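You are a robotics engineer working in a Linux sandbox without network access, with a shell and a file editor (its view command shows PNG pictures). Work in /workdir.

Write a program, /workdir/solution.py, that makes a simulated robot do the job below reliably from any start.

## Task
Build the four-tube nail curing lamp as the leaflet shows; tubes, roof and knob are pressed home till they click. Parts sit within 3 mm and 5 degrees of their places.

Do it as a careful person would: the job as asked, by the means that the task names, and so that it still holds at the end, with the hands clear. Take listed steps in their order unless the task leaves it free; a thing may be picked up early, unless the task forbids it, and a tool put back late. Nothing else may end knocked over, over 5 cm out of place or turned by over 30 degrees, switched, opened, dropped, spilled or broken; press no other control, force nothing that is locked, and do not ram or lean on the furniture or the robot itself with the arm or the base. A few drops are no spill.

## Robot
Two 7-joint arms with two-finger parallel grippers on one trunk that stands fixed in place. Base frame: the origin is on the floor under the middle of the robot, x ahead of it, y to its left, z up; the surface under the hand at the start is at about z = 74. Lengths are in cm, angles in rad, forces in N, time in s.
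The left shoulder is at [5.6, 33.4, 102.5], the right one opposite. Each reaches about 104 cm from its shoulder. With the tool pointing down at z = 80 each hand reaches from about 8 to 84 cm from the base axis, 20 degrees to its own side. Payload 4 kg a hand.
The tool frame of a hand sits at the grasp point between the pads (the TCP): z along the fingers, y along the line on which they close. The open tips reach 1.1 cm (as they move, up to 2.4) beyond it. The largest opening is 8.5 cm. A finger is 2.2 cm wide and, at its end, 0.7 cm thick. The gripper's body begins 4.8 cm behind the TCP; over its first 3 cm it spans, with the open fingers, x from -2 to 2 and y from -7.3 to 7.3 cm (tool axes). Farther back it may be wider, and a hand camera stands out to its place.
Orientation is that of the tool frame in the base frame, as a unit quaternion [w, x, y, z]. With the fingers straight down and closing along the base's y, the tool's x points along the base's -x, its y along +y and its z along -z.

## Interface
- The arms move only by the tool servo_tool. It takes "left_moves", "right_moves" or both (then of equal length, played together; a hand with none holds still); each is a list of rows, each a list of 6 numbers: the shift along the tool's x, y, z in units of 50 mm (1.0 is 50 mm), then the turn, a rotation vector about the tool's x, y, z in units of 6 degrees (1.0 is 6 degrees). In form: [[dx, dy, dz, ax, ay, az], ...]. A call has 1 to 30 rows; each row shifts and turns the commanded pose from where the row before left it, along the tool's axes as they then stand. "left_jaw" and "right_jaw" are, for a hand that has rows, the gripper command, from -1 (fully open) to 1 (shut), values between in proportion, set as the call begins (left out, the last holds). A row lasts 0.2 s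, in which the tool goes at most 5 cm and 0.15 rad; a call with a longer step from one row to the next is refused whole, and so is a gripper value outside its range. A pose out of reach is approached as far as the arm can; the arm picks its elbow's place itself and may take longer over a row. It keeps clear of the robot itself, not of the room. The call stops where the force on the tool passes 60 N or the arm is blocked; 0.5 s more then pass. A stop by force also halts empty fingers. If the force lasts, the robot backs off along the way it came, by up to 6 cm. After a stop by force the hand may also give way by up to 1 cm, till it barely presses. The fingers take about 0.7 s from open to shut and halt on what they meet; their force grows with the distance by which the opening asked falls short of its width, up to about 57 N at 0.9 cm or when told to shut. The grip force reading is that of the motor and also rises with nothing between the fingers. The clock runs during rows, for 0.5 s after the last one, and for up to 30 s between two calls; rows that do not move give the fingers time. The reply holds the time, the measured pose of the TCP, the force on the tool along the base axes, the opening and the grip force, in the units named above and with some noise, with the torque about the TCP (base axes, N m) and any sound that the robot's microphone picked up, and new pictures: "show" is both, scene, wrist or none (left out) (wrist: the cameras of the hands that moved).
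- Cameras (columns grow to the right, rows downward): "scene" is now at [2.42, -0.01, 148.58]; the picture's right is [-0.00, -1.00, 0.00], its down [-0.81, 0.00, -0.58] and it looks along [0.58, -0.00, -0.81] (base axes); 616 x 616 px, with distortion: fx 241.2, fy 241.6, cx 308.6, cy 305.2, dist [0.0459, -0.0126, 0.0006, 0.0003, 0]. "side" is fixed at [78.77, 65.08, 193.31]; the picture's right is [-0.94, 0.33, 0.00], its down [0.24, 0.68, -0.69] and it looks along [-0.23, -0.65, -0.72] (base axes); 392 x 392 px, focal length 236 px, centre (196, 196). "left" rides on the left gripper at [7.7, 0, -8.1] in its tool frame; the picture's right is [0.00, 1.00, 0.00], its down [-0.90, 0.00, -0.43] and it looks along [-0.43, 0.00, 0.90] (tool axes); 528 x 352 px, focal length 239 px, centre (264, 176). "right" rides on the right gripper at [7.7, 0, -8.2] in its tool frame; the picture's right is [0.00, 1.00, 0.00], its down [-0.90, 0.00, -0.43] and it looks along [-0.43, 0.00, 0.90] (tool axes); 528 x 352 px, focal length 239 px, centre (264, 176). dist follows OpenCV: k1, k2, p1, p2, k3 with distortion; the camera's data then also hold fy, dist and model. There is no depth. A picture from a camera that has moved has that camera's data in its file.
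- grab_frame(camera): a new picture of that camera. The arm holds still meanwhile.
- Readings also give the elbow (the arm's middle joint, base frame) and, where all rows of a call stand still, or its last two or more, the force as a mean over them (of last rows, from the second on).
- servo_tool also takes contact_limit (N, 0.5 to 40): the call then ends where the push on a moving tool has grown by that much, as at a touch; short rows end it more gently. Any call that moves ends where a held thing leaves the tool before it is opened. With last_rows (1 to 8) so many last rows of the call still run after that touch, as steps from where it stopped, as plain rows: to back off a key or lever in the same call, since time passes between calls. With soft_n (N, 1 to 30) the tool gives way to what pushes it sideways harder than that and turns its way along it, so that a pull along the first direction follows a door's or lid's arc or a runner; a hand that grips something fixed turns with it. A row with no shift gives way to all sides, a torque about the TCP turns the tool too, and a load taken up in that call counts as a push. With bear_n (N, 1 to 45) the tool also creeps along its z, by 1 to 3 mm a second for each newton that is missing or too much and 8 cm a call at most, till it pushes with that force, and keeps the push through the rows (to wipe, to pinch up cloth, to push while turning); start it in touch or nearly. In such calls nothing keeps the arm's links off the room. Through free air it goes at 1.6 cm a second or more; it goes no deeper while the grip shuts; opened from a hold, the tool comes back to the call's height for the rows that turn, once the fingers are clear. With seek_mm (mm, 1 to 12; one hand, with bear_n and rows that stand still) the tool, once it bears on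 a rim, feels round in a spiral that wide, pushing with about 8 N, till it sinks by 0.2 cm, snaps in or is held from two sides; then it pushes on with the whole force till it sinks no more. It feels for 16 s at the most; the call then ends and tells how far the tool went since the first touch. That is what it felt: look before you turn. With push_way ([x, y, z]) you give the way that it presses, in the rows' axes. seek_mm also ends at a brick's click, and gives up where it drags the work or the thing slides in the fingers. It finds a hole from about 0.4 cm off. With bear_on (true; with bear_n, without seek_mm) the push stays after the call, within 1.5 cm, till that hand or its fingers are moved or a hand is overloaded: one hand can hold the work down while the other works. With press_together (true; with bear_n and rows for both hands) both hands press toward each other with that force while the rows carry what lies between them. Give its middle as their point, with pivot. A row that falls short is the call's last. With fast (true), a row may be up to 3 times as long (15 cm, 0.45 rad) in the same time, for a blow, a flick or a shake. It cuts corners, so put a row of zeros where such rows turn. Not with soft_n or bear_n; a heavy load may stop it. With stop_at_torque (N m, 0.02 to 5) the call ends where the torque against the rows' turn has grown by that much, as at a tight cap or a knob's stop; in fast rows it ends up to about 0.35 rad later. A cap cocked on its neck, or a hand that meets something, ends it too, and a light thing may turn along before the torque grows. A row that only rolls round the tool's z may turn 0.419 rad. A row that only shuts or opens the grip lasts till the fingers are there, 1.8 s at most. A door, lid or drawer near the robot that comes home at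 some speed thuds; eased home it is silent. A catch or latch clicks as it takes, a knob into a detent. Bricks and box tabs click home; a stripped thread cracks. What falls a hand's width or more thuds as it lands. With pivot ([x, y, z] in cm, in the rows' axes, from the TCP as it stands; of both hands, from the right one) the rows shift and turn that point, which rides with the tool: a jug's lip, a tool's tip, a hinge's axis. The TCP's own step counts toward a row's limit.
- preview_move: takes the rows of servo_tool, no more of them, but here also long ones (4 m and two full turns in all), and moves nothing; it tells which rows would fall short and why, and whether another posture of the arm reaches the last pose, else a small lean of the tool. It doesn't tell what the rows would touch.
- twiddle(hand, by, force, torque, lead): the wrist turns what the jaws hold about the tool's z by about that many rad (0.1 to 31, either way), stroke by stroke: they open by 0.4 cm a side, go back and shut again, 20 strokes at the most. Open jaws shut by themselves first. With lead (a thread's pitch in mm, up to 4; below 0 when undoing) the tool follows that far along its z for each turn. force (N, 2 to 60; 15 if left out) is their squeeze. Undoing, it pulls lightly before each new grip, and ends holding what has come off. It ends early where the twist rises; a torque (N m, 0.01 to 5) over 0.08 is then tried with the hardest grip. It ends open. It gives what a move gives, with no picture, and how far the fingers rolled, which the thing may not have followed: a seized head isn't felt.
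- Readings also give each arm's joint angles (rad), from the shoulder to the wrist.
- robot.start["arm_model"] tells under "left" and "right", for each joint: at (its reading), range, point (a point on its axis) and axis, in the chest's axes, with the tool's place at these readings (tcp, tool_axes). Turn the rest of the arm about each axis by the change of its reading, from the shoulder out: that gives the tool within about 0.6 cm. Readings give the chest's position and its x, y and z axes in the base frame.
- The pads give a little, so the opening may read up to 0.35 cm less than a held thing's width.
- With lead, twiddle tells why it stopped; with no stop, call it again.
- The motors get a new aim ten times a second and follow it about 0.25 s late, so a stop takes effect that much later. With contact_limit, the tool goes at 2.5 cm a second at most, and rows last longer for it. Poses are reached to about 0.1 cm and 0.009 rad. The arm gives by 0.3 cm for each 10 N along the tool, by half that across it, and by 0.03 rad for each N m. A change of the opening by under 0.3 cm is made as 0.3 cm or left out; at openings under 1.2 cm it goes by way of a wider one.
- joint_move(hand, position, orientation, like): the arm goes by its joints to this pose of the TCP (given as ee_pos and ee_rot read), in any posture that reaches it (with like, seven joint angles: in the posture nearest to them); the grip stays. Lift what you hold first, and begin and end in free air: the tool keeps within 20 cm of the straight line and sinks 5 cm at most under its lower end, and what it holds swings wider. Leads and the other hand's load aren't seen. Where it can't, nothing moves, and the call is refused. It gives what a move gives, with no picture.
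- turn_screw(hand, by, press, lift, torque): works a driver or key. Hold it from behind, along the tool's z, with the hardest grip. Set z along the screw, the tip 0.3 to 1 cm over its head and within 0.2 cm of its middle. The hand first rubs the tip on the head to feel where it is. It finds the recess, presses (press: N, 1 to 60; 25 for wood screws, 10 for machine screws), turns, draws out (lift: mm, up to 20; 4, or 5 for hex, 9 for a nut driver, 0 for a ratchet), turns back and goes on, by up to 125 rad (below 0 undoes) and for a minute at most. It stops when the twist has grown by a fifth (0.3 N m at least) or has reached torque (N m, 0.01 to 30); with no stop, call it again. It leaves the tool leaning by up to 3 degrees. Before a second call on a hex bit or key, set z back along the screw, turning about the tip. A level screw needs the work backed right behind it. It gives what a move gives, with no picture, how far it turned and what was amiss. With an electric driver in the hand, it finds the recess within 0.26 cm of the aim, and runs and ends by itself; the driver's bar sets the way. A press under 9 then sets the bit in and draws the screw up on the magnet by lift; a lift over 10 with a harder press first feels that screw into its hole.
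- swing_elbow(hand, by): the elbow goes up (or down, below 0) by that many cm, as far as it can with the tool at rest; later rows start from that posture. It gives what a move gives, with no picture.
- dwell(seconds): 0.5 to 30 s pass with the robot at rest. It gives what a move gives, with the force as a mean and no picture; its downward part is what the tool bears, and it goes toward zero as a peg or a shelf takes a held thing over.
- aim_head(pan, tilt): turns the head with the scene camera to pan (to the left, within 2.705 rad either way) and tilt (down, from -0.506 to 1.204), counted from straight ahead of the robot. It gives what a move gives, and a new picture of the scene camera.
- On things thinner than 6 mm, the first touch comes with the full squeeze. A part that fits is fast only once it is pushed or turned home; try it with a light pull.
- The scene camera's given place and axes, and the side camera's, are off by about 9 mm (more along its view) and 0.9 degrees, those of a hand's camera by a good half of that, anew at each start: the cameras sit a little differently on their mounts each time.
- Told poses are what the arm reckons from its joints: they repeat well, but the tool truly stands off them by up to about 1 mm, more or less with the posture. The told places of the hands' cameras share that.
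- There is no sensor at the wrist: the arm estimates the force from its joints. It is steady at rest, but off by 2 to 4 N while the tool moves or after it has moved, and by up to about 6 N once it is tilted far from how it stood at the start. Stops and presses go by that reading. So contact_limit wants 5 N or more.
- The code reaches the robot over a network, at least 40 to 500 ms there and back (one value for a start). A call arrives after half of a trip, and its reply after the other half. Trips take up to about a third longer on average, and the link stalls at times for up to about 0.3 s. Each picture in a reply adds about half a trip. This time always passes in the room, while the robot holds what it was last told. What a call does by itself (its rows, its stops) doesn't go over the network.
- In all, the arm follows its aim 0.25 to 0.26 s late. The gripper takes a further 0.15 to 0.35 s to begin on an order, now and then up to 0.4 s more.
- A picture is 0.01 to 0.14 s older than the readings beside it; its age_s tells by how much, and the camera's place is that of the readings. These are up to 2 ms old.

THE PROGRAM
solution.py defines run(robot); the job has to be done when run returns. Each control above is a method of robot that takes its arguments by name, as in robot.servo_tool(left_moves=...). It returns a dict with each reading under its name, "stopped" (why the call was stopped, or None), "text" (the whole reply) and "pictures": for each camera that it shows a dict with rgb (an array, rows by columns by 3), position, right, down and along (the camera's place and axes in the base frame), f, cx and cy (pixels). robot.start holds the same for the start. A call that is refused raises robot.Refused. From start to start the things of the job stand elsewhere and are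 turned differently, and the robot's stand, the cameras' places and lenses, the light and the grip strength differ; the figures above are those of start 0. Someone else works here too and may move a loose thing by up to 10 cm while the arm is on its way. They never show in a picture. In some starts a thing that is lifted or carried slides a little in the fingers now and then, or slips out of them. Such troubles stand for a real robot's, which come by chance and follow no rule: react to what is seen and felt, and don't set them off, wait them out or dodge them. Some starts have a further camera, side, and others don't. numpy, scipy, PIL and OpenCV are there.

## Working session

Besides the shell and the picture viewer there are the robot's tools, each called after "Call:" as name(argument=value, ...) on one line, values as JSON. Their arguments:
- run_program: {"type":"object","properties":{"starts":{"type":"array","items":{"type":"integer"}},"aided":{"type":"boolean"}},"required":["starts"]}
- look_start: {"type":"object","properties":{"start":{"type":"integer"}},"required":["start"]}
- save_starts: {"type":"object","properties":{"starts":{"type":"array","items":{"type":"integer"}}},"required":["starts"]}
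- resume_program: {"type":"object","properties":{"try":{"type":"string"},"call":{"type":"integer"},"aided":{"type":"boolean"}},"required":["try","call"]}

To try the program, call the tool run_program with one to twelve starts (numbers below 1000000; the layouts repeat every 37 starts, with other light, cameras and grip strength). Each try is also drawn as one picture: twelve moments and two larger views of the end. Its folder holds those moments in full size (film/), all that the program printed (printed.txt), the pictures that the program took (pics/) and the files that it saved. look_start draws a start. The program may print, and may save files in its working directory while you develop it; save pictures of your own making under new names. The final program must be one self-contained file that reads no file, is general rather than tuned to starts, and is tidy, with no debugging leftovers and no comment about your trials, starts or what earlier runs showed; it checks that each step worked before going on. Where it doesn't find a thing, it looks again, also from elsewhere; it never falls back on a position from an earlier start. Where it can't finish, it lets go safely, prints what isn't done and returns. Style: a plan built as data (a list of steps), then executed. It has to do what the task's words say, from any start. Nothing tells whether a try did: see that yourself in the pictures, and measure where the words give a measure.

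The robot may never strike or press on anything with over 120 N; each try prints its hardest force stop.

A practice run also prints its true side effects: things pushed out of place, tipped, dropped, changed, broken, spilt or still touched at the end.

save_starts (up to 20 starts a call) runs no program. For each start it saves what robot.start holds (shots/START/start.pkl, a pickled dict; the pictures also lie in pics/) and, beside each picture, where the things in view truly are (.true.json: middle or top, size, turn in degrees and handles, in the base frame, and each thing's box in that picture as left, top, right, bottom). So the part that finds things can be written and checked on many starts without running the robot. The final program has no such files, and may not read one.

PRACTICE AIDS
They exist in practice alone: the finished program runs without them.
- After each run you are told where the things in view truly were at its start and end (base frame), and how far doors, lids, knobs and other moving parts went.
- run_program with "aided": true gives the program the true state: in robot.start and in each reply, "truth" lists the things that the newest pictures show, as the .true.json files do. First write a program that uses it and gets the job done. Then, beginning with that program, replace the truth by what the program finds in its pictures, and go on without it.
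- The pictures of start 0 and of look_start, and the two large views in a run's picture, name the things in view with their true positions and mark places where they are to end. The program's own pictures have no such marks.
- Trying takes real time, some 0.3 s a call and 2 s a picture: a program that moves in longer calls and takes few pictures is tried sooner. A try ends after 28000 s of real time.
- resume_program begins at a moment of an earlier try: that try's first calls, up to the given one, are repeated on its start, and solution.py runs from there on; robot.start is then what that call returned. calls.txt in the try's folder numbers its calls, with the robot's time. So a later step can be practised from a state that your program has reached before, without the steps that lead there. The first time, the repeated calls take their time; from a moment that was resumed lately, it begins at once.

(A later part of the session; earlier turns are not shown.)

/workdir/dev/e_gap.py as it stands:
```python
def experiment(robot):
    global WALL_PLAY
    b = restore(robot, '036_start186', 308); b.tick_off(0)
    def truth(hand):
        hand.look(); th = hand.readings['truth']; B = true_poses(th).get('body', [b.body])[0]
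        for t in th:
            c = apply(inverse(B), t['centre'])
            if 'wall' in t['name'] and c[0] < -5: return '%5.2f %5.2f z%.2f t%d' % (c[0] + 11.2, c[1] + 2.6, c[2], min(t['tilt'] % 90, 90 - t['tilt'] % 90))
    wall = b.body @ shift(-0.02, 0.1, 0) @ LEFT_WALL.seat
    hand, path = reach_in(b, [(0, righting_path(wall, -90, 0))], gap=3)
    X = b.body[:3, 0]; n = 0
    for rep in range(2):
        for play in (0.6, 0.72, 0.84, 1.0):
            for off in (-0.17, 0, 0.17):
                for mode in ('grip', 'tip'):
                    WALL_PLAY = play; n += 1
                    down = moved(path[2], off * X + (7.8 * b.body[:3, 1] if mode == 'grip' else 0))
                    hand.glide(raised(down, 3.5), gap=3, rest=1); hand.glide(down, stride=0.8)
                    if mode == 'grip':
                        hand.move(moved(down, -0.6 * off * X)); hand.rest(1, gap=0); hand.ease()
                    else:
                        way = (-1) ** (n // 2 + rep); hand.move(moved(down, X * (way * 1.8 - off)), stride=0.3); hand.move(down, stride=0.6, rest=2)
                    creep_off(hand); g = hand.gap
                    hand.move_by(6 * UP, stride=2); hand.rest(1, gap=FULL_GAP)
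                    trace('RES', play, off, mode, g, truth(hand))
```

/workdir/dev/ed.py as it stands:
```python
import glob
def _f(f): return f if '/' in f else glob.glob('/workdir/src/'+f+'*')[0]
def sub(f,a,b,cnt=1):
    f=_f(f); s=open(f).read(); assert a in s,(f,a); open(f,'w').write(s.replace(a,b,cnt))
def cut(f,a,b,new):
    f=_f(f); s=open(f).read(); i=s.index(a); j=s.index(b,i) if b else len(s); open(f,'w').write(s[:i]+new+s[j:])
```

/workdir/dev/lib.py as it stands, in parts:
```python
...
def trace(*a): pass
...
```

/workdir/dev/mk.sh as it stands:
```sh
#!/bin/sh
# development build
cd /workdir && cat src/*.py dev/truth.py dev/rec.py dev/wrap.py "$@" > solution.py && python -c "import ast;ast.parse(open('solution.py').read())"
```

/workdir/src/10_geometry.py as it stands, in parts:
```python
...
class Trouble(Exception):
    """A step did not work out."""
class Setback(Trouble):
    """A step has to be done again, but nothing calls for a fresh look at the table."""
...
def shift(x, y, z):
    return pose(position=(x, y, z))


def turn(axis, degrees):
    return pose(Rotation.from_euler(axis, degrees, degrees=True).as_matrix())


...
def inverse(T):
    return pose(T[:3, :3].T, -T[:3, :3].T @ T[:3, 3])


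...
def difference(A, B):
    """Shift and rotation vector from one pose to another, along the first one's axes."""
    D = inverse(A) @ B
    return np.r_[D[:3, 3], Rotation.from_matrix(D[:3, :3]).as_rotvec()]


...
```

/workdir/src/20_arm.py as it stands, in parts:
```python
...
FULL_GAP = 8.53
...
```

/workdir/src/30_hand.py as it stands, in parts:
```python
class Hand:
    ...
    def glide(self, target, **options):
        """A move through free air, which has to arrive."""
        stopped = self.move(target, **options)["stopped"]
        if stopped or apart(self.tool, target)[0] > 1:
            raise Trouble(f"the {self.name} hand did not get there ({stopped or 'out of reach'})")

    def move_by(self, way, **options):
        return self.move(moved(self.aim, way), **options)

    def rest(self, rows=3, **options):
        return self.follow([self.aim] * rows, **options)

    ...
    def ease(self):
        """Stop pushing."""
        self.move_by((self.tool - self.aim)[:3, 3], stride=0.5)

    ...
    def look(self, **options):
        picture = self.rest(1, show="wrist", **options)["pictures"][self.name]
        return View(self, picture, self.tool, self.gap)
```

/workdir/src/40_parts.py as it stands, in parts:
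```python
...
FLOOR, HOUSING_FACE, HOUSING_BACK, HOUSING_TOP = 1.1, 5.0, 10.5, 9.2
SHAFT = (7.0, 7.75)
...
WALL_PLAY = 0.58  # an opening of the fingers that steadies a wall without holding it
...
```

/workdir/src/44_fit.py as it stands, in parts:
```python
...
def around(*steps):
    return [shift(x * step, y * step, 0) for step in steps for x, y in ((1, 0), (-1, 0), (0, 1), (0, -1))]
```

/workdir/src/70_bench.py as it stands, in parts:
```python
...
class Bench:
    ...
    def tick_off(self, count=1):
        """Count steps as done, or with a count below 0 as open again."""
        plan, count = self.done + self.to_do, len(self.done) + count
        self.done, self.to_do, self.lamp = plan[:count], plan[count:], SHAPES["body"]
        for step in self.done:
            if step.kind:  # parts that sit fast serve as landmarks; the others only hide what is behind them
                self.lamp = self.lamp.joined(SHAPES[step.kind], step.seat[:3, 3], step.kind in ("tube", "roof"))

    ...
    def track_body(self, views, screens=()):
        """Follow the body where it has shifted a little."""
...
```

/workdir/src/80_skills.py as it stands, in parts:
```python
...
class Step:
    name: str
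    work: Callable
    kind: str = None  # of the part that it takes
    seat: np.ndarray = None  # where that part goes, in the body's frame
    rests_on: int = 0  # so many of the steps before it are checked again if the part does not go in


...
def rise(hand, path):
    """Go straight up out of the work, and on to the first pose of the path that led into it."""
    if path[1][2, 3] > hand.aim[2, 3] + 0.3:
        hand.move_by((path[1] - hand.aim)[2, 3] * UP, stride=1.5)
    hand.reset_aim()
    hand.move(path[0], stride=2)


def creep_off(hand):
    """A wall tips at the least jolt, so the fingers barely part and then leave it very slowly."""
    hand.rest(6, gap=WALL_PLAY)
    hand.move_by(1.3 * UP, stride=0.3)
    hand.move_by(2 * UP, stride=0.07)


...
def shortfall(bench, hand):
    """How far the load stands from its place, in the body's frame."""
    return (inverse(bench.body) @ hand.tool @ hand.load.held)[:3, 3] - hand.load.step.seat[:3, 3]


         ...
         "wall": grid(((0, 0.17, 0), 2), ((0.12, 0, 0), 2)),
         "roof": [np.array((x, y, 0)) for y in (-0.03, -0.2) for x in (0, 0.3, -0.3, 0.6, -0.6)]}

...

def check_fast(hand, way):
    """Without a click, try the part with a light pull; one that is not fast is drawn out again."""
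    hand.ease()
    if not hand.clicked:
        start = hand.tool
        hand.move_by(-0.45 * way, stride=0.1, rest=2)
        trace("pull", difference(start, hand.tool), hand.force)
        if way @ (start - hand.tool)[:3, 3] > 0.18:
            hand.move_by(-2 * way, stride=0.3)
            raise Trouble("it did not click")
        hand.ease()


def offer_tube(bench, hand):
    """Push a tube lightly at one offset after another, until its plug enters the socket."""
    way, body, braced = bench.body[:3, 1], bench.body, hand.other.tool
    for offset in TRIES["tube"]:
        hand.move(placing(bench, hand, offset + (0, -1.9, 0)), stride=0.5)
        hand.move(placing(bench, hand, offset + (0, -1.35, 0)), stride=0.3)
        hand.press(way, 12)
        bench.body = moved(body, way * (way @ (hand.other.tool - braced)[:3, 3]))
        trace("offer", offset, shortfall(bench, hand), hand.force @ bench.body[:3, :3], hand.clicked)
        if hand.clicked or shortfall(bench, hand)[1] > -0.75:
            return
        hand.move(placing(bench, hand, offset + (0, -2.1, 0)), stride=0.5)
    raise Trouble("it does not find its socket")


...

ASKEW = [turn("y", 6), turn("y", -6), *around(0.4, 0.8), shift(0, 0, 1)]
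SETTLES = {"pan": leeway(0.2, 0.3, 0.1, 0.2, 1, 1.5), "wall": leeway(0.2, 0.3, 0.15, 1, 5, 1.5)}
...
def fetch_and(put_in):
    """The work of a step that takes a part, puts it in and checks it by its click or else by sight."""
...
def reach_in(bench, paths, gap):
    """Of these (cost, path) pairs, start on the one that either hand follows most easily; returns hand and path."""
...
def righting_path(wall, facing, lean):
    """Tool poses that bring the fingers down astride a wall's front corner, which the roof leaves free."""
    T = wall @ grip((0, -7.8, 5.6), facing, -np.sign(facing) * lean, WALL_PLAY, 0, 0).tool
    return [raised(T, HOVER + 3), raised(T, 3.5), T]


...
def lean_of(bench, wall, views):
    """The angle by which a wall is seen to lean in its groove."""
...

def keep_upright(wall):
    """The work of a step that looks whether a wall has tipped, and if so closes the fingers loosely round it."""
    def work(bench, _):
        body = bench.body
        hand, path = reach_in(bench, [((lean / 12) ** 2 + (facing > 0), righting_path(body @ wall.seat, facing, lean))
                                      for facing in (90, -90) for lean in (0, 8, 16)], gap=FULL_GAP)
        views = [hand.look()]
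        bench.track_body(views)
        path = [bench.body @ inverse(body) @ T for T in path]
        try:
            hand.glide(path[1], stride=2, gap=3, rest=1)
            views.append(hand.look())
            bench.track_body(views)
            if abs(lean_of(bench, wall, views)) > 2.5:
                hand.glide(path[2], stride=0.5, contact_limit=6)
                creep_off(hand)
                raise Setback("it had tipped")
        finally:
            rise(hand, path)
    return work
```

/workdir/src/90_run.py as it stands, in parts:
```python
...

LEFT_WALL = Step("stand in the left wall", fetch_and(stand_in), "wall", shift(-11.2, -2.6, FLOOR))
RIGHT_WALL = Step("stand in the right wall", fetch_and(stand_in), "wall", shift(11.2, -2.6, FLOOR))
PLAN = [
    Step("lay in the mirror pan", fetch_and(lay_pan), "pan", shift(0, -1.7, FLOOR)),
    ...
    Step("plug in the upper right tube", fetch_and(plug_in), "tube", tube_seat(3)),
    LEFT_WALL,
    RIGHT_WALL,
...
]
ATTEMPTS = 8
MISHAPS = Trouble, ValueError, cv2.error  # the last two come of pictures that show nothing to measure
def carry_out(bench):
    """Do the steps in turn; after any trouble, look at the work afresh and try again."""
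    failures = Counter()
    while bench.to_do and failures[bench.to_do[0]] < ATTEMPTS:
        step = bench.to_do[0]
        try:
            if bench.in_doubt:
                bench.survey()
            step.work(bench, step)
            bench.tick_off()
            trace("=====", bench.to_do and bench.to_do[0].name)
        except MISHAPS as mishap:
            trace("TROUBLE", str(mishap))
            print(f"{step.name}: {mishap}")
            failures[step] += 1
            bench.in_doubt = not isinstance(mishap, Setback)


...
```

```bash
cd /workdir && cat src/30_hand.py src/40_parts.py src/60_travel.py dev/final.py dev/wrap.py dev/truth.py dev/rec.py
```

```text
class Hand:
    """One arm with its gripper and camera. Both hands share the readings and the sounds heard."""

    def __init__(self, robot, name, readings, sounds):
        self.robot, self.name, self.readings, self.sounds = robot, name, readings, sounds
        self.arm = Arm(robot.start["arm_model"][name], np.array(robot.start["chest position"]))
        self.side = np.sign(self.arm.shoulder[1])
        self.other = self.load = None
        self.aim = self.tool  # the commanded pose, from which the next rows count
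        picture = robot.start["pictures"][name]
        axes = np.array([picture["right"], picture["down"], picture["along"]]).T
        self.told_mount = inverse(self.tool) @ pose(Rotation.from_matrix(axes).as_matrix(), picture["position"])
        self.mount, self.sample = self.told_mount, picture
        self.balance = np.ones(3, np.float32)

    @property
    def tool(self):
        w, x, y, z = self.readings[self.name + "_ee_rot"]
        return pose(Rotation.from_quat([x, y, z, w]).as_matrix(), self.readings[self.name + "_ee_pos"])

    @property
    def gap(self):
        return self.readings[self.name + "_finger_gap"]

    @property
    def force(self):
        return np.array(self.readings[self.name + "_ft_force"])

    @property
    def joints(self):
        return np.array(self.readings[self.name + "_joint angles"])

    @property
    def clicked(self):
        return any("snap" in sound for sound in self.sounds)

    def bulk(self, T):
        """Balls that cover the gripper and its load at a tool pose."""
        balls = placed_balls(T, hand_balls(self.gap))
        return np.r_[balls, placed_balls(T @ self.load.held, part_balls(self.load.step.kind))] if self.load else balls

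    def balls(self):
        return np.r_[self.arm.link_balls(*self.arm.forward(self.joints)[:2]), self.bulk(self.tool)]

    def check_load(self):
        if self.load and self.gap < 0.4 * self.load.grip.width:
            load, self.load = self.load, None
            self.rest(2, gap=load.grip.opening)
            raise Trouble("it slipped out of the fingers")

    def follow(self, poses, gap=None, **options):
        """Send one row for each of up to 30 tool poses."""
        chain = [self.aim, *poses]
        steps = [difference(A, B) for A, B in zip(chain, poses)]
        rows = [[*(step[:3] / 5).tolist(), *(np.degrees(step[3:]) / 6).tolist()] for step in steps]
        if gap is not None:
            options[self.name + "_jaw"] = float(np.clip(1 - 2 * gap / FULL_GAP, -1, 1))
        try:
            reply = self.robot.servo_tool(**{self.name + "_moves": rows}, **options)
        except self.robot.Refused as refusal:
            raise Trouble(f"the {self.name} arm refused a move ({refusal})") from refusal
        self.readings.update(reply)
        self.sounds.append(str(reply.get("heard")))
        self.aim = chain[-1]
        if reply["stopped"]:
            line = [between(A, B, share) for A, B in zip(chain, poses) for share in np.linspace(0, 1, 11)]
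            self.aim = min(line, key=lambda T: np.linalg.norm(difference(T, self.tool) * (1, 1, 1, 10, 10, 10)))
        self.check_load()
        return reply

    def move(self, target, stride=4.0, rest=0, **options):
        """Go straight to a tool pose, by rows of at most `stride`."""
        distance, angle = apart(self.aim, target)
        count = int(np.clip(np.ceil(max(distance / stride, angle / 7)), 1, 30 - rest))
        path = [between(self.aim, target, (row + 1) / count) for row in range(count)]
        return self.follow(path + [target] * rest, **options)

    def glide(self, target, **options):
        """A move through free air, which has to arrive."""
        stopped = self.move(target, **options)["stopped"]
        if stopped or apart(self.tool, target)[0] > 1:
            raise Trouble(f"the {self.name} hand did not get there ({stopped or 'out of reach'})")

    def move_by(self, way, **options):
        return self.move(moved(self.aim, way), **options)

    def rest(self, rows=3, **options):
        return self.follow([self.aim] * rows, **options)

    def press(self, way, force):
        """Bear along a way in the base frame, yielding to a push from the side."""
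        aside, bearing = self.force - way * (way @ self.force), min(force, 45)
        start = moved(self.aim, GIVE * unit(aside) * max(np.linalg.norm(aside) - 4, 0))
        self.follow([start] * 7, bear_n=bearing, push_way=(self.aim[:3, :3].T @ way).tolist())
        # The aim now lies beyond the tool by as much as the arm gives.
        self.aim = moved(self.aim, way * (way @ (self.tool - self.aim)[:3, 3] + GIVE * bearing))
        if force > bearing and not self.clicked:
            self.move_by(way * GIVE * (force - bearing), stride=0.1, rest=3)

    def seek(self, way):
        """Bear lightly along a way and feel round in a spiral until the load sinks in."""
        self.rest(bear_n=10, seek_mm=5, push_way=(self.aim[:3, :3].T @ way).tolist())
        self.aim = moved(self.aim, (self.tool - self.aim)[:3, 3])

    def ease(self):
        """Stop pushing."""
        self.move_by((self.tool - self.aim)[:3, 3], stride=0.5)

    def reset_aim(self):
        """In free air: give up an aim that the arm plainly does not stand at."""
        distance, angle = apart(self.aim, self.tool)
        if distance > 0.2 or angle > 0.7:
            self.aim = self.tool

    def swing(self, target, joints, halvings=3):
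        """Go by the joints to a pose; where the robot finds no way in one go, in shorter legs."""
        x, y, z, w = Rotation.from_matrix(target[:3, :3]).as_quat().tolist()
        try:
            reply = self.robot.joint_move(hand=self.name, position=target[:3, 3].tolist(),
                                          orientation=[w, x, y, z], like=joints.tolist())
        except self.robot.Refused as refusal:
            if not halvings:
                raise Trouble(f"the {self.name} arm finds no way there") from refusal
            middle = (self.joints + joints) / 2
            self.swing(self.arm.forward(middle)[2], middle, halvings - 1)
            return self.swing(target, joints, halvings - 1)
        self.readings.update(reply)
        self.aim = self.tool if reply["stopped"] else target
        self.check_load()
        if reply["stopped"]:
            raise Trouble(f"the {self.name} arm was stopped ({reply['stopped']})")

    def look(self, **options):
        picture = self.rest(1, show="wrist", **options)["pictures"][self.name]
        return View(self, picture, self.tool, self.gap)

# ---------------------------------------------------------------- the lamp and its parts
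# The body's frame lies under the middle of its base plate, y towards the socket housing.
# Every part's frame is parallel to it once the part is in its place.

FLOOR, HOUSING_FACE, HOUSING_BACK, HOUSING_TOP = 1.1, 5.0, 10.5, 9.2
SHAFT = (7.0, 7.75)
SOCKETS = [(-8.1, 5.2), (8.1, 5.2), (-2.7, 7.2), (2.7, 7.2)]  # x and z, the low ones first
PAN_LIP = -8.41
WALL_PLAY = 0.58  # an opening of the fingers that steadies a wall without holding it

# Opposite corners of each part's bounding box.
BOUNDS = {"pan": ((-9.5, -6.7, 0), (9.5, 6.7, 1.6)), "tube": ((-1.6, -7.75, -1), (1.6, 7.75, 1)),
          "wall": ((-0.2, -7.25, 0), (0.2, 7.25, 7.7)), "roof": ((-11.9, -6.95, 0), (11.9, 6.95, 2.8)),
          "knob": ((-1.1, -1.1, 0), (1.1, 1.1, 1.6)), "body": ((-12.2, -10.5, 0), (12.2, 10.5, HOUSING_TOP))}


def tube_seat(number):
    x, z = SOCKETS[number]
    return shift(x, -1.55, z)


def part_balls(kind):
    low, high = np.array(BOUNDS[kind])
    axes = [np.linspace(a, b, 2 + int((b - a) / 5)) for a, b in zip(low, high)]
    return np.array([(*point, 0.1) for point in itertools.product(*axes)])


@dataclass
class Grip:
    """A way to hold a part: the tool's pose in the part's frame."""
    tool: np.ndarray
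    width: float
    opening: float
    cost: float
    twist: float = 0.0  # degrees by which the jaws may stand askew while they take the part


def grip(spot, facing, lean, width, opening, cost=0.0, twist=0.0):
    """Fingertips reach down to `spot`; the camera stands towards `facing`, and the wrist leans that way."""
    lift = 1.1 * abs(np.sin(np.radians(lean)))
    tool = (raised(shift(*spot), lift) @ turn("z", facing) @ turn("y", lean) @ turn("x", 180)
            @ shift(0, 0, -finger_reach(width)))
    return Grip(tool, width, opening, cost + 0.1 * twist ** 2, twist)


GRIPS = {
    "pan": [grip((0, -6.5, 0.45), facing, lean, 0.4, 2.6, (lean / 10) ** 2)
            for facing in (0, 180) for lean in (-15, 0, 15)],
    "tube": [grip((0, 5.1, -0.8), -90, lean, 3.2, 4.3, ((lean - 20) / 12) ** 2)
             for lean in (5, 10, 15, 20, 25, 30, 35)],
    "wall": [grip((0, 0, 5.6), facing, lean, 0.4, 2.2, (lean / 20) ** 2, twist)
             for facing in (90, -90) for lean in (-30, -20, -10, 0, 10, 20, 25)
             for twist in (0, -3, 3, -6, 6, -8, 8)],
    "roof": [grip((0, 0, 1.4), facing, lean, 1.4, 4.0, (lean / 10) ** 2, twist)
             for facing in (0, 180) for lean in (-20, -10, 0, 10, 20) for twist in (0, -4, 4)]
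            + [grip((0, 0, 1.4), facing, lean, 7.0, FULL_GAP, 2 + (lean / 10) ** 2)
               for facing in (90, -90) for lean in (-20, -10, 0, 10, 20)],
    "knob": [grip((0, 0, 0.25), facing, lean, 2.2, 4.5, (lean / 14) ** 2 + 0.3 * (lean < 0))
             for facing in range(0, 360, 15) for lean in (-25, -15, 0, 10, 20, 25, 30)],
}

# Turns about the upright that leave a part looking the same.
SYMMETRY = {"pan": (0,), "tube": (0,), "wall": (0, 180), "roof": (0, 180), "knob": range(0, 360, 15)}

# From above its place a part comes down to this point (body frame, from its place) and then goes straight in.
LEAD_IN = {"pan": (0, -0.6, 2.5), "tube": (0, -2.3, 0), "wall": (0, 0, 2.0),
           "roof": (0, -0.1, 2.0), "knob": (0, 0, 2.0)}


# ---------------------------------------------------------------- getting about

TRAVEL_LEVEL = 13.0  # over the table; clears the finished lamp


def swing_clearance(hand, start, end, body):
    """Gaps along a move by the joints: to the work and the leaflet, and to the other arm."""
    others, gaps = hand.other.balls(), []
    for share in np.linspace(0, 1, 3 + int(10 * np.abs(end - start).max())):
        elbow, wrist, T = hand.arm.forward(start + share * (end - start))
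        balls = hand.bulk(T)
        height = (balls[:, 2] - balls[:, 3]).min() - body[2, 3]
        gaps.append((min(height - TRAVEL_LEVEL + 3.5, room_clearance(T, hand.gap, body) + 2),
                     clearance(np.r_[balls, hand.arm.link_balls(elbow, wrist)], others)))
    return np.array(gaps)


def aloft(hand, T, body, extra=0.0):
    """The pose lifted until hand and load are over everything on the table."""
    balls = hand.bulk(T)
    lift = body[2, 3] + TRAVEL_LEVEL + extra - (balls[:, 2] - balls[:, 3]).min()
    return hand.arm.eased(raised(T, lift)) if lift > 0.3 else T


def nearest_posture(hand, T, like):
    options = hand.arm.postures(T)
    if options is None or not np.isfinite(options[1]).any():
        return None
    q, cost, _ = options
    return q[np.argmin(np.abs(q - like).sum(axis=1) + np.where(np.isfinite(cost), 0, np.inf))]


def resting_place(hand, body):
    return np.array([38, 46 * hand.side, body[2, 3] + 30])


def best_route(hand, target, joints, body):
    """The roomiest way to a pose: the pose to rise to first, the stops, and the least gap to the other arm."""
    routes, aside = [], (-4, 14 * hand.side, 0)
    for way, extra in itertools.product(range(4), (0, 3, 6, 10)):
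        first, last = (aloft(hand, T, body, extra) for T in (hand.aim, target))
        rest = pose(last[:3, :3], resting_place(hand, body))
        detour = [[], [moved(last, aside)], [moved(first, aside)], [moved(first, aside), rest, moved(last, aside)]][way]
        stops = [(T, nearest_posture(hand, T, joints if np.allclose(T[:3, :3], last[:3, :3]) else hand.joints))
                 for T in detour + [last]]
        chain = [hand.joints, nearest_posture(hand, first, hand.joints), *(q for _, q in stops), joints]
        if any(q is None for q in chain):
            continue
        gaps = [swing_clearance(hand, a, b, body) for a, b in zip(chain, chain[1:])]
        gaps[0][:, 0] = gaps[-1][:, 0] = np.inf  # straight up from the work, and straight down to it
        gaps = np.concatenate(gaps)
        tightness = np.sum(np.maximum((2, 4) - gaps, 0) ** 3)
        routes.append((tightness + 0.5 * way + 0.05 * extra, first, stops, gaps[:, 1].min()))
        if tightness == 0:
            break
    if not routes:
        raise Trouble(f"the {hand.name} hand finds no way there")
    return min(routes, key=lambda route: route[0])[1:]


def travel(hand, target, joints, body):
    """Bring a hand to a pose in the given posture, over the work and round the other arm."""
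    hand.reset_aim()
    distance, angle = apart(hand.aim, target)
    if distance > 8 or angle > 30 or np.abs(joints - hand.joints).max() > 0.45:
        first, stops, _ = best_route(hand, target, joints, body)
        if apart(hand.aim, first)[0] > 0.3:
            hand.glide(first)
        for stop in stops:
            hand.swing(*stop)
    if apart(hand.aim, target)[0] > 0.01:
        hand.glide(target)


def park(hand, body):
    """Take a hand out to its own side, turning it as little as may be."""
    if np.linalg.norm(hand.tool[:3, 3] - resting_place(hand, body)) > 5:
        poses = [shift(*resting_place(hand, body)) @ turn("z", facing) @ turn("x", 180) for facing in range(0, 360, 30)]
        options = [(T, *hand.arm.posture_for([T])) for T in poses]
        target, _, joints = min((option for option in options if np.isfinite(option[1])),
                                key=lambda option: option[1] + np.abs(option[2] - hand.joints).max())
        travel(hand, target, joints, body)


def make_way(hand, path, joints, body):
    """Park the other hand if it is near this one's way to a path, or near the path itself."""
    if (clearance(swept_balls(hand, path, joints), hand.other.balls()) < 6
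            or best_route(hand, path[0], joints, body)[2] < 5):
        park(hand.other, body)


def viewpoint(hand, target, facing, lean, distance):
    """The tool pose from which a point shows a little above the middle of the picture."""
    sight = apply(hand.told_mount, (0, -0.2 * distance, distance))
    return shift(*target) @ turn("z", facing) @ turn("y", lean) @ turn("x", 180) @ shift(*-sight)


def aim_camera(hand, target, body, facings, distances, leans=(-15, 0, 20), others=None, merit=lambda T: 0):
    """Point the camera at a target from whichever of these sides is easiest and has most merit."""
    options, others = [], hand.other.balls() if others is None else others
    for facing, lean, distance in itertools.product(facings, leans, distances):
        T = viewpoint(hand, target, facing, lean, distance)
        cost, joints = hand.arm.posture_for([T], others)
        balls = hand.bulk(T)
        room = min(room_clearance(T, hand.gap, body), clearance(balls, others),
                   (balls[:, 2] - balls[:, 3]).min() - body[2, 3] - TRAVEL_LEVEL + 4)
        if np.isfinite(cost) and room > 3:
            effort = 0.15 * np.abs(joints - hand.joints).max() + (lean / 40) ** 2 + 0.1 * max(6 - room, 0) ** 2
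            options.append((cost + effort - merit(T), T, joints))
    if not options:
        raise Trouble(f"the {hand.name} camera cannot get a view")
    travel(hand, *min(options, key=lambda option: option[0])[1:], body)
import glob,re,ast
s=''.join(open(f).read() for f in sorted(glob.glob('/workdir/src/*.py')))
s=''.join(l for l in s.splitlines(True) if not l.lstrip().startswith('trace('))
s=re.sub(r'\n+(# -{20,})',r'\n\n\n\1',s); s=re.sub(r'\n{4,}','\n\n\n',s)
t=ast.parse(s); open('/workdir/solution.py','w').write(s)
# unused names
names=[n.id for n in ast.walk(t) if isinstance(n,ast.Name) and isinstance(n.ctx,ast.Load)]+[n.attr for n in ast.walk(t) if isinstance(n,ast.Attribute) and isinstance(n.ctx,ast.Load)]
for n in ast.walk(t):
    if isinstance(n,(ast.FunctionDef,ast.ClassDef)) and n.name not in names and n.name not in('run','__init__'): print('unused def',n.name)
    if isinstance(n,ast.Attribute) and isinstance(n.ctx,ast.Store) and n.attr not in names: print('unused attr',n.attr)
    if isinstance(n,ast.FunctionDef):
        loads={m.id for m in ast.walk(n) if isinstance(m,ast.Name) and isinstance(m.ctx,ast.Load)}
        for v in {m.id for m in ast.walk(n) if isinstance(m,ast.Name) and isinstance(m.ctx,ast.Store)}|{a.arg for a in n.args.args}:
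            if v not in loads and v not in('_','self'): print('unused local',n.name,v)
for n in t.body:
    if isinstance(n,ast.Assign):
        for m in ast.walk(n):
            if isinstance(m,ast.Name) and isinstance(m.ctx,ast.Store) and m.id not in names: print('unused global',m.id)
print(len(s.splitlines()),'lines; longest',max(map(len,s.splitlines())), 'trace' in s)
for i,l in enumerate(s.splitlines()):
    if len(l)>120: print(i+1,len(l),l.strip()[:70])

import traceback
_job = run; _S = {}
def _fmt(a):
    if isinstance(a, Fit): return 'sup %.2f n%d' % (a.support, a.count)
    if isinstance(a, np.ndarray):
        if a.shape == (4, 4): return '%s h%.1f t%.1f' % (a[:3, 3], heading(a[:, 0]), tilt(a))
        if a.shape == (6,): return '%s%s' % (a[:3], np.degrees(a[3:]))
    if isinstance(a, str) and a.startswith('stopped'): return 'STOP ' + a.split(': ')[1][:25]
    return '' if a is None else str(a)
def _calls(): return sum(n != 'note' and 'refused' not in r for n, k, r in _S['robot'].log) - 1 + _S.get('base', 0)
def _snapshot():
    b = _S.get('bench')
    if b is None: return
    def load(l): return l and dict(vars(l), step=[s is l.step for s in PLAN].index(True), grip=dict(vars(l.grip)))
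    state = {k: v for k, v in vars(b).items() if k not in ('hands', 'to_do', 'lamp', 'done', 'placed')}; state['placed'] = [PLAN.index(s) for s in b.placed]
    _S.setdefault('snaps', {})[_calls()] = pickle.loads(pickle.dumps((state, len(PLAN) - len(b.to_do), [(h.aim, h.mount, h.told_mount, h.balance, load(h.load)) for h in b.hands])))
_init = Bench.__init__
def _bench_init(self, robot, plan): _init(self, robot, plan); _S['bench'] = self
Bench.__init__ = _bench_init
def restore(robot, folder, call):
    """Development only: the bench as it was at a call of an earlier try."""
    st = pickle.load(open('/workdir/runs/%s/log.pkl' % folder, 'rb'))[0][2]
    for s in ('left', 'right'): st['pictures'][s]['rgb'] = np.zeros((352, 528, 3), np.uint8)
    now = dict(robot.start); robot.start = st; b = Bench(robot, PLAN); b.hands[0].readings.update(now); _S['base'] = call
    for h in b.hands: h.aim = h.tool
    try: snaps = pickle.load(open('/workdir/runs/%s/snaps.pkl' % folder, 'rb'))
    except OSError: return b
    at = max(k for k in snaps if k <= call); state, done, hands = snaps[at]; vars(b).update(state)
    b.tick_off(done); b.placed = {PLAN[i] for i in state.get('placed', ())}
    for h, (aim, h.mount, h.told_mount, h.balance, l) in zip(b.hands, hands):
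        if at == call: h.aim = aim
        if l: h.load = Load(**dict(l, step=PLAN[l['step']], grip=Grip(**l['grip'])))
    return b
def trace(tag, *a):
    R = _S['robot']; extra = ''; _snapshot()
    kind = tag.split()[-1]
    T = a[0].pose if a and isinstance(a[0], Fit) else a[0] if a and getattr(a[0], 'shape', 0) == (4, 4) else None
    things = next((r['truth'] for n, k, r in R.log[::-1] if r.get('truth')), None)
    if T is not None and things:
        c = [(difference(true_pose(t)[1] @ turn('z', s), T), t) for t in things if true_pose(t)[0] == kind for s in ((0, 180) if kind in ('wall', 'roof') else (0,))]
        if c:
            d, t = min(c, key=lambda d: np.linalg.norm(d[0][:3]) + (kind != 'knob') * abs(d[0][5])); extra = 'ERR %s %.1f' % (d[:3], np.degrees(d[5]))
            if kind != 'body': extra += ' tilt %.1f/%s' % (tilt(T), t['tilt'] % 90 if t['tilt'] % 90 < 45 else t['tilt'] % 90 - 90)
    t = next(r['t'] for n, k, r in R.log[::-1] if 't' in r)
    print('%3d %5.1f' % (_calls(), t), tag, *map(_fmt, a), extra, file=_S['out'], flush=True)
def run(robot):
    np.set_printoptions(precision=2, suppress=True, linewidth=200, sign=' ', floatmode='fixed')
    robot = _S['robot'] = Recorder(robot); _S['out'] = open('out.txt', 'w')
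    try:
        globals().get('experiment', _job)(robot)
        if robot.start.get('truth') is not None:
            for cam in ('scene', 'left', 'right'): robot.grab_frame(camera=cam)
    except BaseException:
        traceback.print_exc(file=_S['out']); print('EXC', traceback.format_exc()[-150:])
    finally:
        if 'bench' in _S: robot.note('cal', {h.name: (h.mount, h.balance) for h in _S['bench'].hands})
        _S['out'].close(); robot.save(); pickle.dump(_S.get('snaps', {}), open('snaps.pkl', 'wb'))

def true_pose(t):
    """Development only: part frame from a truth entry (tilt ignored)."""
    n = t['name']; c = np.array(t['centre'], float); yaw = t.get('yaw', 0)
    if n == 'tube lamp body': return 'body', shift(c[0], c[1], t['foot_top_z'][0]) @ turn('z', yaw)
    if n == 'mirror pan': return 'pan', shift(*c) @ turn('z', yaw) @ shift(0, 0, -0.8)
    if n == 'plug-in lamp tube': return 'tube', shift(*c) @ turn('z', yaw)
    if n == 'mirror side wall': return 'wall', shift(c[0], c[1], sum(t['foot_top_z']) / 2 - 3.85) @ turn('z', yaw + 90)
    if n == 'lamp roof': return 'roof', shift(*c) @ turn('z', yaw) @ shift(0, 0, -1.4)
    if n == 'timer knob': return 'knob', shift(*c) @ turn('z', yaw) @ shift(0, 0, -0.8)
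    return None, None
def true_poses(things):
    out = {}
    for t in things:
        k, T = true_pose(t)
        if k: out.setdefault(k, []).append(T)
    return out
def tilt(T): return np.degrees(np.arccos(np.clip(T[2, 2], -1, 1)))

import pickle, time
class Recorder:
    """Development only: logs every call."""
    def __init__(self, robot):
        self._r = robot; self.start = robot.start; self.Refused = robot.Refused; self.log = []
        self.add('start', {}, robot.start)
    def add(self, name, kw, reply):
        r = {k: v for k, v in reply.items() if k != 'pictures'}
        r['pictures'] = {c: {k: v for k, v in p.items() if k != 'rgb'} for c, p in reply.get('pictures', {}).items()}
        self.log.append((name, kw, r))
    def note(self, *a): self.log.append(('note', a, {}))
    def save(self): pickle.dump(self.log, open('log.pkl', 'wb'))
    def __getattr__(self, name):
        f = getattr(self._r, name)
        def call(**kw):
            try: reply = f(**kw)
            except self.Refused as e:
                self.log.append((name, kw, {'refused': str(e)})); raise
            self.add(name, kw, reply); return reply
        return call
```

```bash
cd /workdir && cat src/50_choose.py src/42_shapes.py; cat dev/score.py
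```

```text
# ---------------------------------------------------------------- choosing hands, grips and postures

HOVER = 9.0


def room_clearance(T, gap, body):
    """A hand's least gap to the table and to the leaflet, which leans back behind the work."""
    balls = placed_balls(T, hand_balls(gap))
    x, y, z = (balls[:, :3] - body[:3, 3]).T
    foot = max(17, x[0] + 5)
    slope = (foot + 0.55 * z - x) / np.hypot(1, 0.55)
    leaflet = np.max([slope, np.abs(y) - 26, z - 28], axis=0)
    return (np.minimum(leaflet, z + 1.5) - balls[:, 3]).min()


@dataclass
class Choice:
    cost: float
    hand: Hand
    part: np.ndarray
    grip: Grip
    spin: np.ndarray  # which of its like ways round the part goes in
    joints: np.ndarray


def taking_path(hand, part, grip):
    """Tool poses: hovering over the part, just above it, and gripping it."""
    tip = shift(0, 0, finger_reach(grip.width))
    T = part @ grip.tool @ tip @ turn("x", grip.twist) @ inverse(tip)
    return [hand.arm.eased(raised(T, HOVER)), raised(T, 3), T]


def seating_path(hand, body, step, tool_in_part):
    """Tool poses: hovering over the lamp, level with the housing's top, just short of the part's place, and there."""
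    seated, lead_in = step.seat @ tool_in_part, LEAD_IN[step.kind]
    drop = max(HOUSING_TOP + 0.6 - step.seat[2, 3] - lead_in[2] - BOUNDS[step.kind][0][2], 0)
    gate = body @ moved(seated, np.add(lead_in, (0, -0.05 * drop, drop)))
    return [hand.arm.eased(raised(gate, 2.8)), gate, body @ moved(seated, lead_in), body @ seated]


def station_cost(hand, poses, gap, body):
    cost, joints = hand.arm.posture_for(poses)
    if np.isfinite(cost):
        cost += 2 * max(-room_clearance(poses[-1], gap, body), 0) ** 2
    return cost, joints


def bracing_path(body, x, forward, sideways):
    """Tool poses that bring the flank of the shut fingers to the back edge of the housing's top."""
    edge = body @ shift(x, HOUSING_BACK - 0.3, HOUSING_TOP - 0.3) @ turn("z", 90)
    T = edge @ turn("y", -forward) @ turn("x", 180 + sideways) @ shift(1.48, 0, 1.6 - finger_reach(0))
    behind = moved(T, 1.5 * body[:3, 1])
    return [raised(behind, 5), behind, T]


def brace_options(hand, body, step):
    """Ways for a hand to back the housing up behind this step's socket."""
    options = []
    for aside, forward, sideways in itertools.product((0, -1.5, 1.5, -3, 3), (10, 20), range(-45, 46, 15)):
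        path = bracing_path(body, step.seat[0, 3] + aside, forward, sideways)
        cost, _ = station_cost(hand, [path[0], path[2]], 0, body)
        cost += 0.3 * aside ** 2 + ((forward - 12) / 15) ** 2 + (sideways / 50) ** 2
        if np.isfinite(cost):
            options.append((cost, path, np.concatenate([placed_balls(T, hand_balls(0)) for T in path])))
    return options


def swept_balls(hand, path, joints):
    """The room that a hand and its arm take up along a short path."""
    links = hand.arm.link_balls(*hand.arm.forward(joints)[:2])
    return np.concatenate([links] + [placed_balls(T, hand_balls(4.3)) for T in path])


def best_brace(helper, options, swept):
    """Cost, path and posture of the brace that leaves the other hand most room."""
    best = np.inf, None, None
    if options:
        gaps = clearance(np.array([option[2] for option in options]), swept)
        costs = np.array([option[0] for option in options]) + 0.8 * np.maximum(3 - gaps, 0) ** 2
        costs[gaps < 0.5] = np.inf
        for index in np.argsort(costs)[:12]:
            path = options[index][1]
            cost, joints = helper.arm.posture_for(path, swept)
            if cost + costs[index] < best[0]:
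                best = cost + costs[index], path, joints
    return best


def choose(hands, step, parts, body):
    """The part, hand and grip with which this step is best done."""
    choices = []
    for hand in hands:
        braces, seats = None, {}
        for grip in GRIPS[step.kind]:
            takes = [(*station_cost(hand, taking_path(hand, part, grip), grip.opening, body), part) for part in parts]
            takes = [(cost - 0.03 * hand.side * part[1, 3], joints, part) for cost, joints, part in takes]
            cost, take_joints, part = min(takes, key=lambda take: take[0])
            for angle in SYMMETRY[step.kind] if np.isfinite(cost) else ():
                spin = turn("z", angle)
                path = seating_path(hand, body, step, spin @ grip.tool)
                key = tuple(np.round(path[-1], 2).flat)
                if key not in seats:
                    seats[key] = station_cost(hand, path, grip.opening, body)
                more, seat_joints = seats[key]
                if not np.isfinite(more):
                    continue
                roll = 0.05 * abs(seat_joints[6] - take_joints[6])
                choice = Choice(grip.cost + cost + more + roll, hand, part, grip, spin, take_joints)
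                if step.kind == "tube":
                    braces = brace_options(hand.other, body, step) if braces is None else braces
                    choice.cost += best_brace(hand.other, braces, swept_balls(hand, path, seat_joints))[0]
                choices.append(choice)
    best = min(choices, key=lambda choice: choice.cost, default=None)
    if best is None or not np.isfinite(best.cost):
        raise Trouble("no hand reaches both the part and its place")
    return best

# ---------------------------------------------------------------- outlines of the things
# An edge runs from a to b between two faces. Its cue names what sets the inner side apart.

ANY, DARK, PINK, PURPLE, GOLD = range(5)


def edge(a, b, normal, other, cue, radius=0.0, outward=None):
    outward = np.add(normal, other) if outward is None else outward
    return [(np.array(a, float), np.array(b, float), normal, other, outward, cue, radius)]


def block(low, high, cue, radius=0.0, without=()):
    """Edges of a box, apart from those of the faces named in `without`, such as "-z"."""
    edges, bounds = [], np.array([low, high], float)
    for along in range(3):
        i, j = (along + 1) % 3, (along + 2) % 3
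        for si, sj in itertools.product((0, 1), repeat=2):
            if {"-+"[si] + "xyz"[i], "-+"[sj] + "xyz"[j]} & set(without):
                continue
            ends = bounds + np.eye(3)[along] * [[radius], [-radius]]
            ends[:, i], ends[:, j] = bounds[si, i], bounds[sj, j]
            edges += edge(*ends, np.eye(3)[i] * (2 * si - 1), np.eye(3)[j] * (2 * sj - 1), cue, radius)
    return edges


def patch(centre, half_a, half_b, cue):
    """Edges of a flat mark that faces towards half_a x half_b."""
    centre, half_a, half_b = np.array([centre, half_a, half_b], float)
    normal = unit(np.cross(half_a, half_b))
    return [e for out, along in ((half_a, half_b), (-half_a, half_b), (half_b, half_a), (-half_b, half_a))
            for e in edge(centre + out - along, centre + out + along, normal, normal, cue, outward=out)]


def rod(a, b, radius, cue):
    """The two contours of a cylinder."""
    none = np.zeros(3)
    return edge(a, b, none, none, cue, radius) + edge(b, a, none, none, cue, radius)


def rim(z, radius, facing, cue):
    angles = np.linspace(0, 2 * np.pi, 25)
    ring = np.c_[np.cos(angles), np.sin(angles), np.zeros(25)]
    return [e for a, b in zip(ring, ring[1:])
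            for e in edge(radius * a + z * UP, radius * b + z * UP, facing * UP, unit(a + b), cue)]


class Shape:
    """Points along a thing's edges, and the boxes with which it hides what lies behind it."""

    def __init__(self, rows, boxes=()):
        self.rows, self.boxes = np.array(rows), np.array(boxes, float).reshape(-1, 2, 3)
        self.point, self.tangent, self.normal, self.other, self.outward = np.split(self.rows[:, :15], 5, axis=1)
        self.cue, self.radius = self.rows[:, 15].astype(int), self.rows[:, 16]

    def joined(self, other, at, with_edges):
        rows = other.rows + np.r_[at, np.zeros(14)]
        return Shape(np.r_[self.rows, rows] if with_edges else self.rows, np.r_[self.boxes, other.boxes + at])


def dotted(edges, spacing):
    rows = []
    for a, b, normal, other, outward, cue, radius in edges:
        count = max(1, int(np.linalg.norm(b - a) / spacing))
        for share in (np.arange(count) + 0.5) / count:
            rows.append([*(a + share * (b - a)), *unit(b - a), *normal, *other, *outward, cue, radius])
    return rows


def both_sides(low, high):
    return [(low, high), ((-high[0], *low[1:]), (-low[0], *high[1:]))]


def body_shape():
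    plate = ((-12.2, -10.5, 0), (12.2, 10.5, 0.9))
    housing = ((-12.2, HOUSING_FACE, FLOOR), (12.2, HOUSING_BACK, HOUSING_TOP))
    tracks = both_sides((10.65, -10.25, FLOOR), (11.77, HOUSING_FACE, 2.3))
    edges = block(*plate, ANY, without=["-z"]) + block(*housing, ANY, 0.3, ["-z"])
    for track in tracks:
        edges += block(*track, ANY, without=["-z", "+y"])
    for x in (-11.2, 11.2):
        edges += patch((x, -2.6, 2.3), (0.235, 0, 0), (0, 7.3, 0), DARK)
    for x, z in SOCKETS:
        edges += patch((x, HOUSING_FACE, z), (1.35, 0, 0), (0, 0, 0.45), DARK)
    edges += rod((*SHAFT, HOUSING_TOP), (*SHAFT, HOUSING_TOP + 1), 0.3, DARK)
    return Shape(dotted(edges, 0.6), [plate, housing] + tracks)


def pan_shape():
    plate, lip = ((-9.52, -6.3, 0), (9.52, 6.72, 0.22)), ((-9.45, -6.71, 0), (9.45, -6.31, 1.55))
    return Shape(dotted(block(*plate, ANY, without=["-z", "-y"]) + block(*lip, PINK), 0.5), [plate, lip])


def tube_shape():
    base, post = ((-1.55, 3.85, -0.9), (1.55, 6.53, 0.9)), ((-0.57, 6.53, -0.36), (0.57, 7.75, 0.36))
    glass = ((-1.1, -7.6, -0.4), (1.1, 3.85, 0.4))
    edges = block(*base, PURPLE, 0.08) + block(*post, PURPLE, without=["-y"])
    for x in (-0.71, 0.71):
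        edges += rod((x, -7.2, 0), (x, 3.7, 0), 0.59, ANY)
    return Shape(dotted(edges, 0.35), [base, post, glass])


def wall_shape():
    sheet = ((-0.19, -7.21, 0), (0.19, 7.21, 7.66))
    edges = block(*sheet, PINK, without=["-z"])
    for x in (-0.22, 0.22):
        face = (np.sign(x), 0, 0)
        edges += edge((x, -6.59, 7), (x, 6.59, 7), face, face, PINK, outward=-UP)
        for y in (-6.59, 6.59):
            edges += edge((x, y, 1.5), (x, y, 7), face, face, PINK, outward=(0, -y, 0))
    return Shape(dotted(edges, 0.35), [sheet])


def wall_front_shape():
    front = ((-0.19, -7.21, 1.2), (0.19, -3, 7.66))
    return Shape(dotted(block(*front, PINK, without=["-z", "+y"]), 0.12), [front])


def roof_shape():
    sheet, handle = ((-11.89, -6.95, 0.9), (11.89, 6.95, 1.17)), ((-3.45, -0.68, 1.17), (3.45, 0.68, 2.72))
    edges = block(*sheet, PINK, without=["-z"]) + block(*handle, ANY, without=["-z"])
    return Shape(dotted(edges, 0.5), [sheet, handle] + both_sides((11.55, -6.95, 0), (11.89, 6.95, 0.9)))


def knob_shape():
    edges = rod((0, 0, 0.1), (0, 0, 1.5), 1.14, GOLD) + rim(1.57, 1.08, 1, GOLD) + rim(0.05, 1.1, -1, GOLD)
    return Shape(dotted(edges, 0.2))


# Outline of a fully open finger as the hand's camera sees it, in the tool frame.
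FINGER_OUTLINE = [
    [(-1.1, 4.27, -2.6), (-1.1, 4.27, 0.4)], [(-0.9, 4.27, 1.08), (0.9, 4.27, 1.08)],
    [(1.1, 4.33, 0.76), (1.1, 4.9, 0.76)], [(1.1, 4.9, 0.65), (1.1, 4.9, 0.1)],
    [(0.7, 5.59, -1.5), (0.7, 5.6, -2.5)]]


def finger_shape():
    edges, eye = [], np.array([7.7, 0, -8.1])
    for side in (1, -1):
        for a, b in np.array(FINGER_OUTLINE) * (1, side, 1):
            edges += edge(a, b, eye - a, a - eye, DARK, outward=side * np.cross(eye - a, b - a))
    return Shape(dotted(edges, 0.14))


def finger_boxes(gap):
    half, tip = gap / 2, finger_reach(gap)
    boxes = [((-1.2, half - 0.02, tip - 3.8), (1.2, half + 0.8, tip)),
             ((-1.2, half + 0.7, tip - 3.8), (1.2, half + 1.6, tip - 0.8)),
             ((-2.1, half + 0.1, -9), (2.1, half + 5, tip - 3.5)),
             ((-2.1, 0, -9), (2.1, half + 0.1, tip - 5.2))]
    return np.array(boxes + [((low[0], -high[1], low[2]), (high[0], -low[1], high[2])) for low, high in boxes])


def gripper_boxes(gap):
    return np.r_[finger_boxes(gap), [((-4.5, -4.5, -35), (4.5, 4.5, -8)), ((4, -3.5, -14), (10.3, 3.5, -7.5))]]


SHAPES = {"body": body_shape(), "pan": pan_shape(), "tube": tube_shape(), "wall": wall_shape(),
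          "wall front": wall_front_shape(), "roof": roof_shape(), "knob": knob_shape(), "fingers": finger_shape()}

exec(open('/workdir/dev/lib.py').read())
import re
def runs(args): return [d for a in args for d in sorted(glob.glob('/workdir/runs/%s*'%a))]
def score(d):
    log=[e for e in pickle.load(open(d+'/log.pkl','rb')) if e[0]!='note' and 'refused' not in e[2]]
    things=[t for n,k,r in log[-3:] for t in r.get('truth',[])]; P=true_poses(things); out=open(d+'/out.txt').read()
    t=next(r['t'] for n,k,r in log[::-1] if 't' in r); s='%s %.0fs'%(d.split('/')[-1],t)
    if 'body' in P:
        B=P['body'][0]; B0=true_poses(log[0][2]['truth'])['body'][0]; s+=' body moved %.1f/%.0f |'%apart(B0,B)
        for st in PLAN:
            if st.kind and st.kind in P:
                e=min((difference(B@st.seat,T@turn('z',a)) for T in P[st.kind] for a in ((0,180) if st.kind in('wall','roof') else (0,))),key=lambda e:np.linalg.norm(e[:3])+(st.kind!='knob')*abs(e[5]))
                n=np.linalg.norm(e[:3]); s+=' %s%.2f'%(st.kind[0],n)+(str(e[:3]) if n>0.22 else '')
            elif st.kind: s+=' %s?'%st.kind[0]
    s+=' lean '+','.join(str(min(t['tilt']%90,90-t['tilt']%90)) for t in {tuple(t['centre']):t for t in things if 'wall' in t['name']}.values())
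    s+=' | offers %d pokes %d'%(out.count(' offer'),out.count(' poke'))+' clicks '+','.join(re.findall(r'press (\d+) .*True',out))
    print(s)
    for l in out.splitlines():
        if 'TROUBLE' in l or 'failed' in l or 'Error' in l: print('     ',l[:150])
    for i,(n,k,r) in enumerate(log):
        if r.get('stopped') and 'as much as' not in r['stopped']: print('      stop',i,r['stopped'][:110])
        if r.get('heard') and r['heard']!='snap': print('      heard',i,r['heard'])
if __name__=='__main__':
    for d in runs(sys.argv[1:]): score(d)
```

```bash
cd /workdir && cat > /tmp/e1.py <<'EOF'
exec(open('/workdir/dev/ed.py').read())
sub('40','WALL_PLAY = 0.58  # an opening of the fingers that steadies a wall without holding it','WALL_PLAY = 0.61  # an opening of the fingers that sets a wall upright without holding it')
sub('80','def creep_off(hand):','def creep_off(hand, gap):')
sub('80','hand.rest(6, gap=WALL_PLAY)','hand.rest(6, gap=gap)')
sub('80','''        creep_off(hand)
    else:''','''        creep_off(hand, WALL_PLAY + 0.1)
    else:''')
sub('80','for x in (0, 0.3, -0.3, 0.6, -0.6)]}','for x in (0, 0.3, -0.3)]}')
cut('80','def check_fast','def offer_tube','''def check_fast(bench, hand, way):
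    """A part that did not click has to be in its place and to withstand a light pull, or it is drawn out again."""
    hand.ease()
    if not hand.clicked:
        start, astray = hand.tool, np.linalg.norm(shortfall(bench, hand)) > 0.5
        hand.move_by(-0.45 * way, stride=0.1, rest=2)
        trace("pull", astray, difference(start, hand.tool), hand.force)
        if astray or way @ (start - hand.tool)[:3, 3] > 0.18:
            hand.move_by(-2 * way, stride=0.3)
            raise Trouble("it did not click")
        hand.ease()


''')
sub('80','check_fast(hand, ','check_fast(bench, hand, ',3)
sub('80','ASKEW = [turn("y", 6), turn("y", -6), *around(0.4, 0.8), shift(0, 0, 1)]',
 'ASKEW = [turn("y", 6), turn("y", -6), *around(0.4, 0.8), shift(0, 0, 1),\n         *(shift(0, 0, 0.7) @ turn("x", angle) for angle in (5.5, -5.5))]')
cut('80','def keep_upright',None,'''def set_upright(bench, wall):
    """Look whether a wall has tipped, and if so close the fingers loosely round it; returns whether it had."""
    body = bench.body
    hand, path = reach_in(bench, [((lean / 12) ** 2 + (facing > 0), righting_path(body @ wall.seat, facing, lean))
                                  for facing in (90, -90) for lean in (0, 8, 16)], gap=FULL_GAP)
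    try:
        views = [hand.look()]
        hand.glide(path[1], stride=2, gap=3, rest=1)
        views.append(hand.look())
        bench.track_body(views)
        path = [bench.body @ inverse(body) @ T for T in path]
        tipped = abs(lean_of(bench, wall, views)) > 2.5
        if tipped:
            hand.glide(path[1], stride=1)
            hand.glide(path[2], stride=0.5, contact_limit=6)
            creep_off(hand, WALL_PLAY)
        return tipped
    finally:
        rise(hand, path)


def check_walls(bench, step):
    """See that both walls stand upright, and do so afresh whenever one of them had to be touched."""
    for wall in [done for done in bench.done[::-1] if done.kind == "wall"]:
        if set_upright(bench, wall):
            bench.tick_off(-step.rests_on)
            raise Setback("a wall had tipped")
''')
sub('80','# so many of the steps before it are checked again if the part does not go in','# so many of the steps before it are checked again where it goes wrong')
cut('90','LEFT_WALL = ','PLAN = [','')
cut('90','    LEFT_WALL,','ATTEMPTS','''    Step("stand in the left wall", fetch_and(stand_in), "wall", shift(-11.2, -2.6, FLOOR)),
    Step("stand in the right wall", fetch_and(stand_in), "wall", shift(11.2, -2.6, FLOOR)),
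    Step("check the walls", check_walls, rests_on=2),
    Step("press on the roof", fetch_and(press_on_roof), "roof", shift(0, -2.1, 8.0), rests_on=3),
    Step("press on the timer knob", fetch_and(press_on_knob), "knob", shift(*SHAFT, HOUSING_TOP)),
    Step("check the walls under the roof", check_walls),
]
''')
sub('90','ATTEMPTS = 8','ATTEMPTS = 9')
sub('90','bench.in_doubt = not isinstance(mishap, Setback)','bench.in_doubt = not isinstance(mishap, Setback) or failures[step] % 3 == 0')
EOF
python /tmp/e1.py && python dev/final.py && sh dev/mk.sh && sed -n 1,90p src/10_geometry.py | grep -n "class" -A3
```

```text
1882 lines; longest 120 False
7:from dataclasses import dataclass, field, replace
8-from functools import cached_property
9-from typing import Callable
10-
--
16:class Trouble(Exception):
17-    """A step did not work out."""
18-
19-
20:class Setback(Trouble):
21-    """A step has to be done again, but nothing calls for a fresh look at the table."""
22-
23-
```

```bash
cd /workdir && cat > /tmp/e1.py <<'EOF'
exec(open('/workdir/dev/ed.py').read())
sub('80','hand.glide(path[1], stride=2, gap=3, rest=1)','hand.glide(path[1], stride=2, gap=3, rest=1, contact_limit=10)')
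EOF
python /tmp/e1.py && python dev/final.py && sh dev/mk.sh
```

```text
1882 lines; longest 120 False
```

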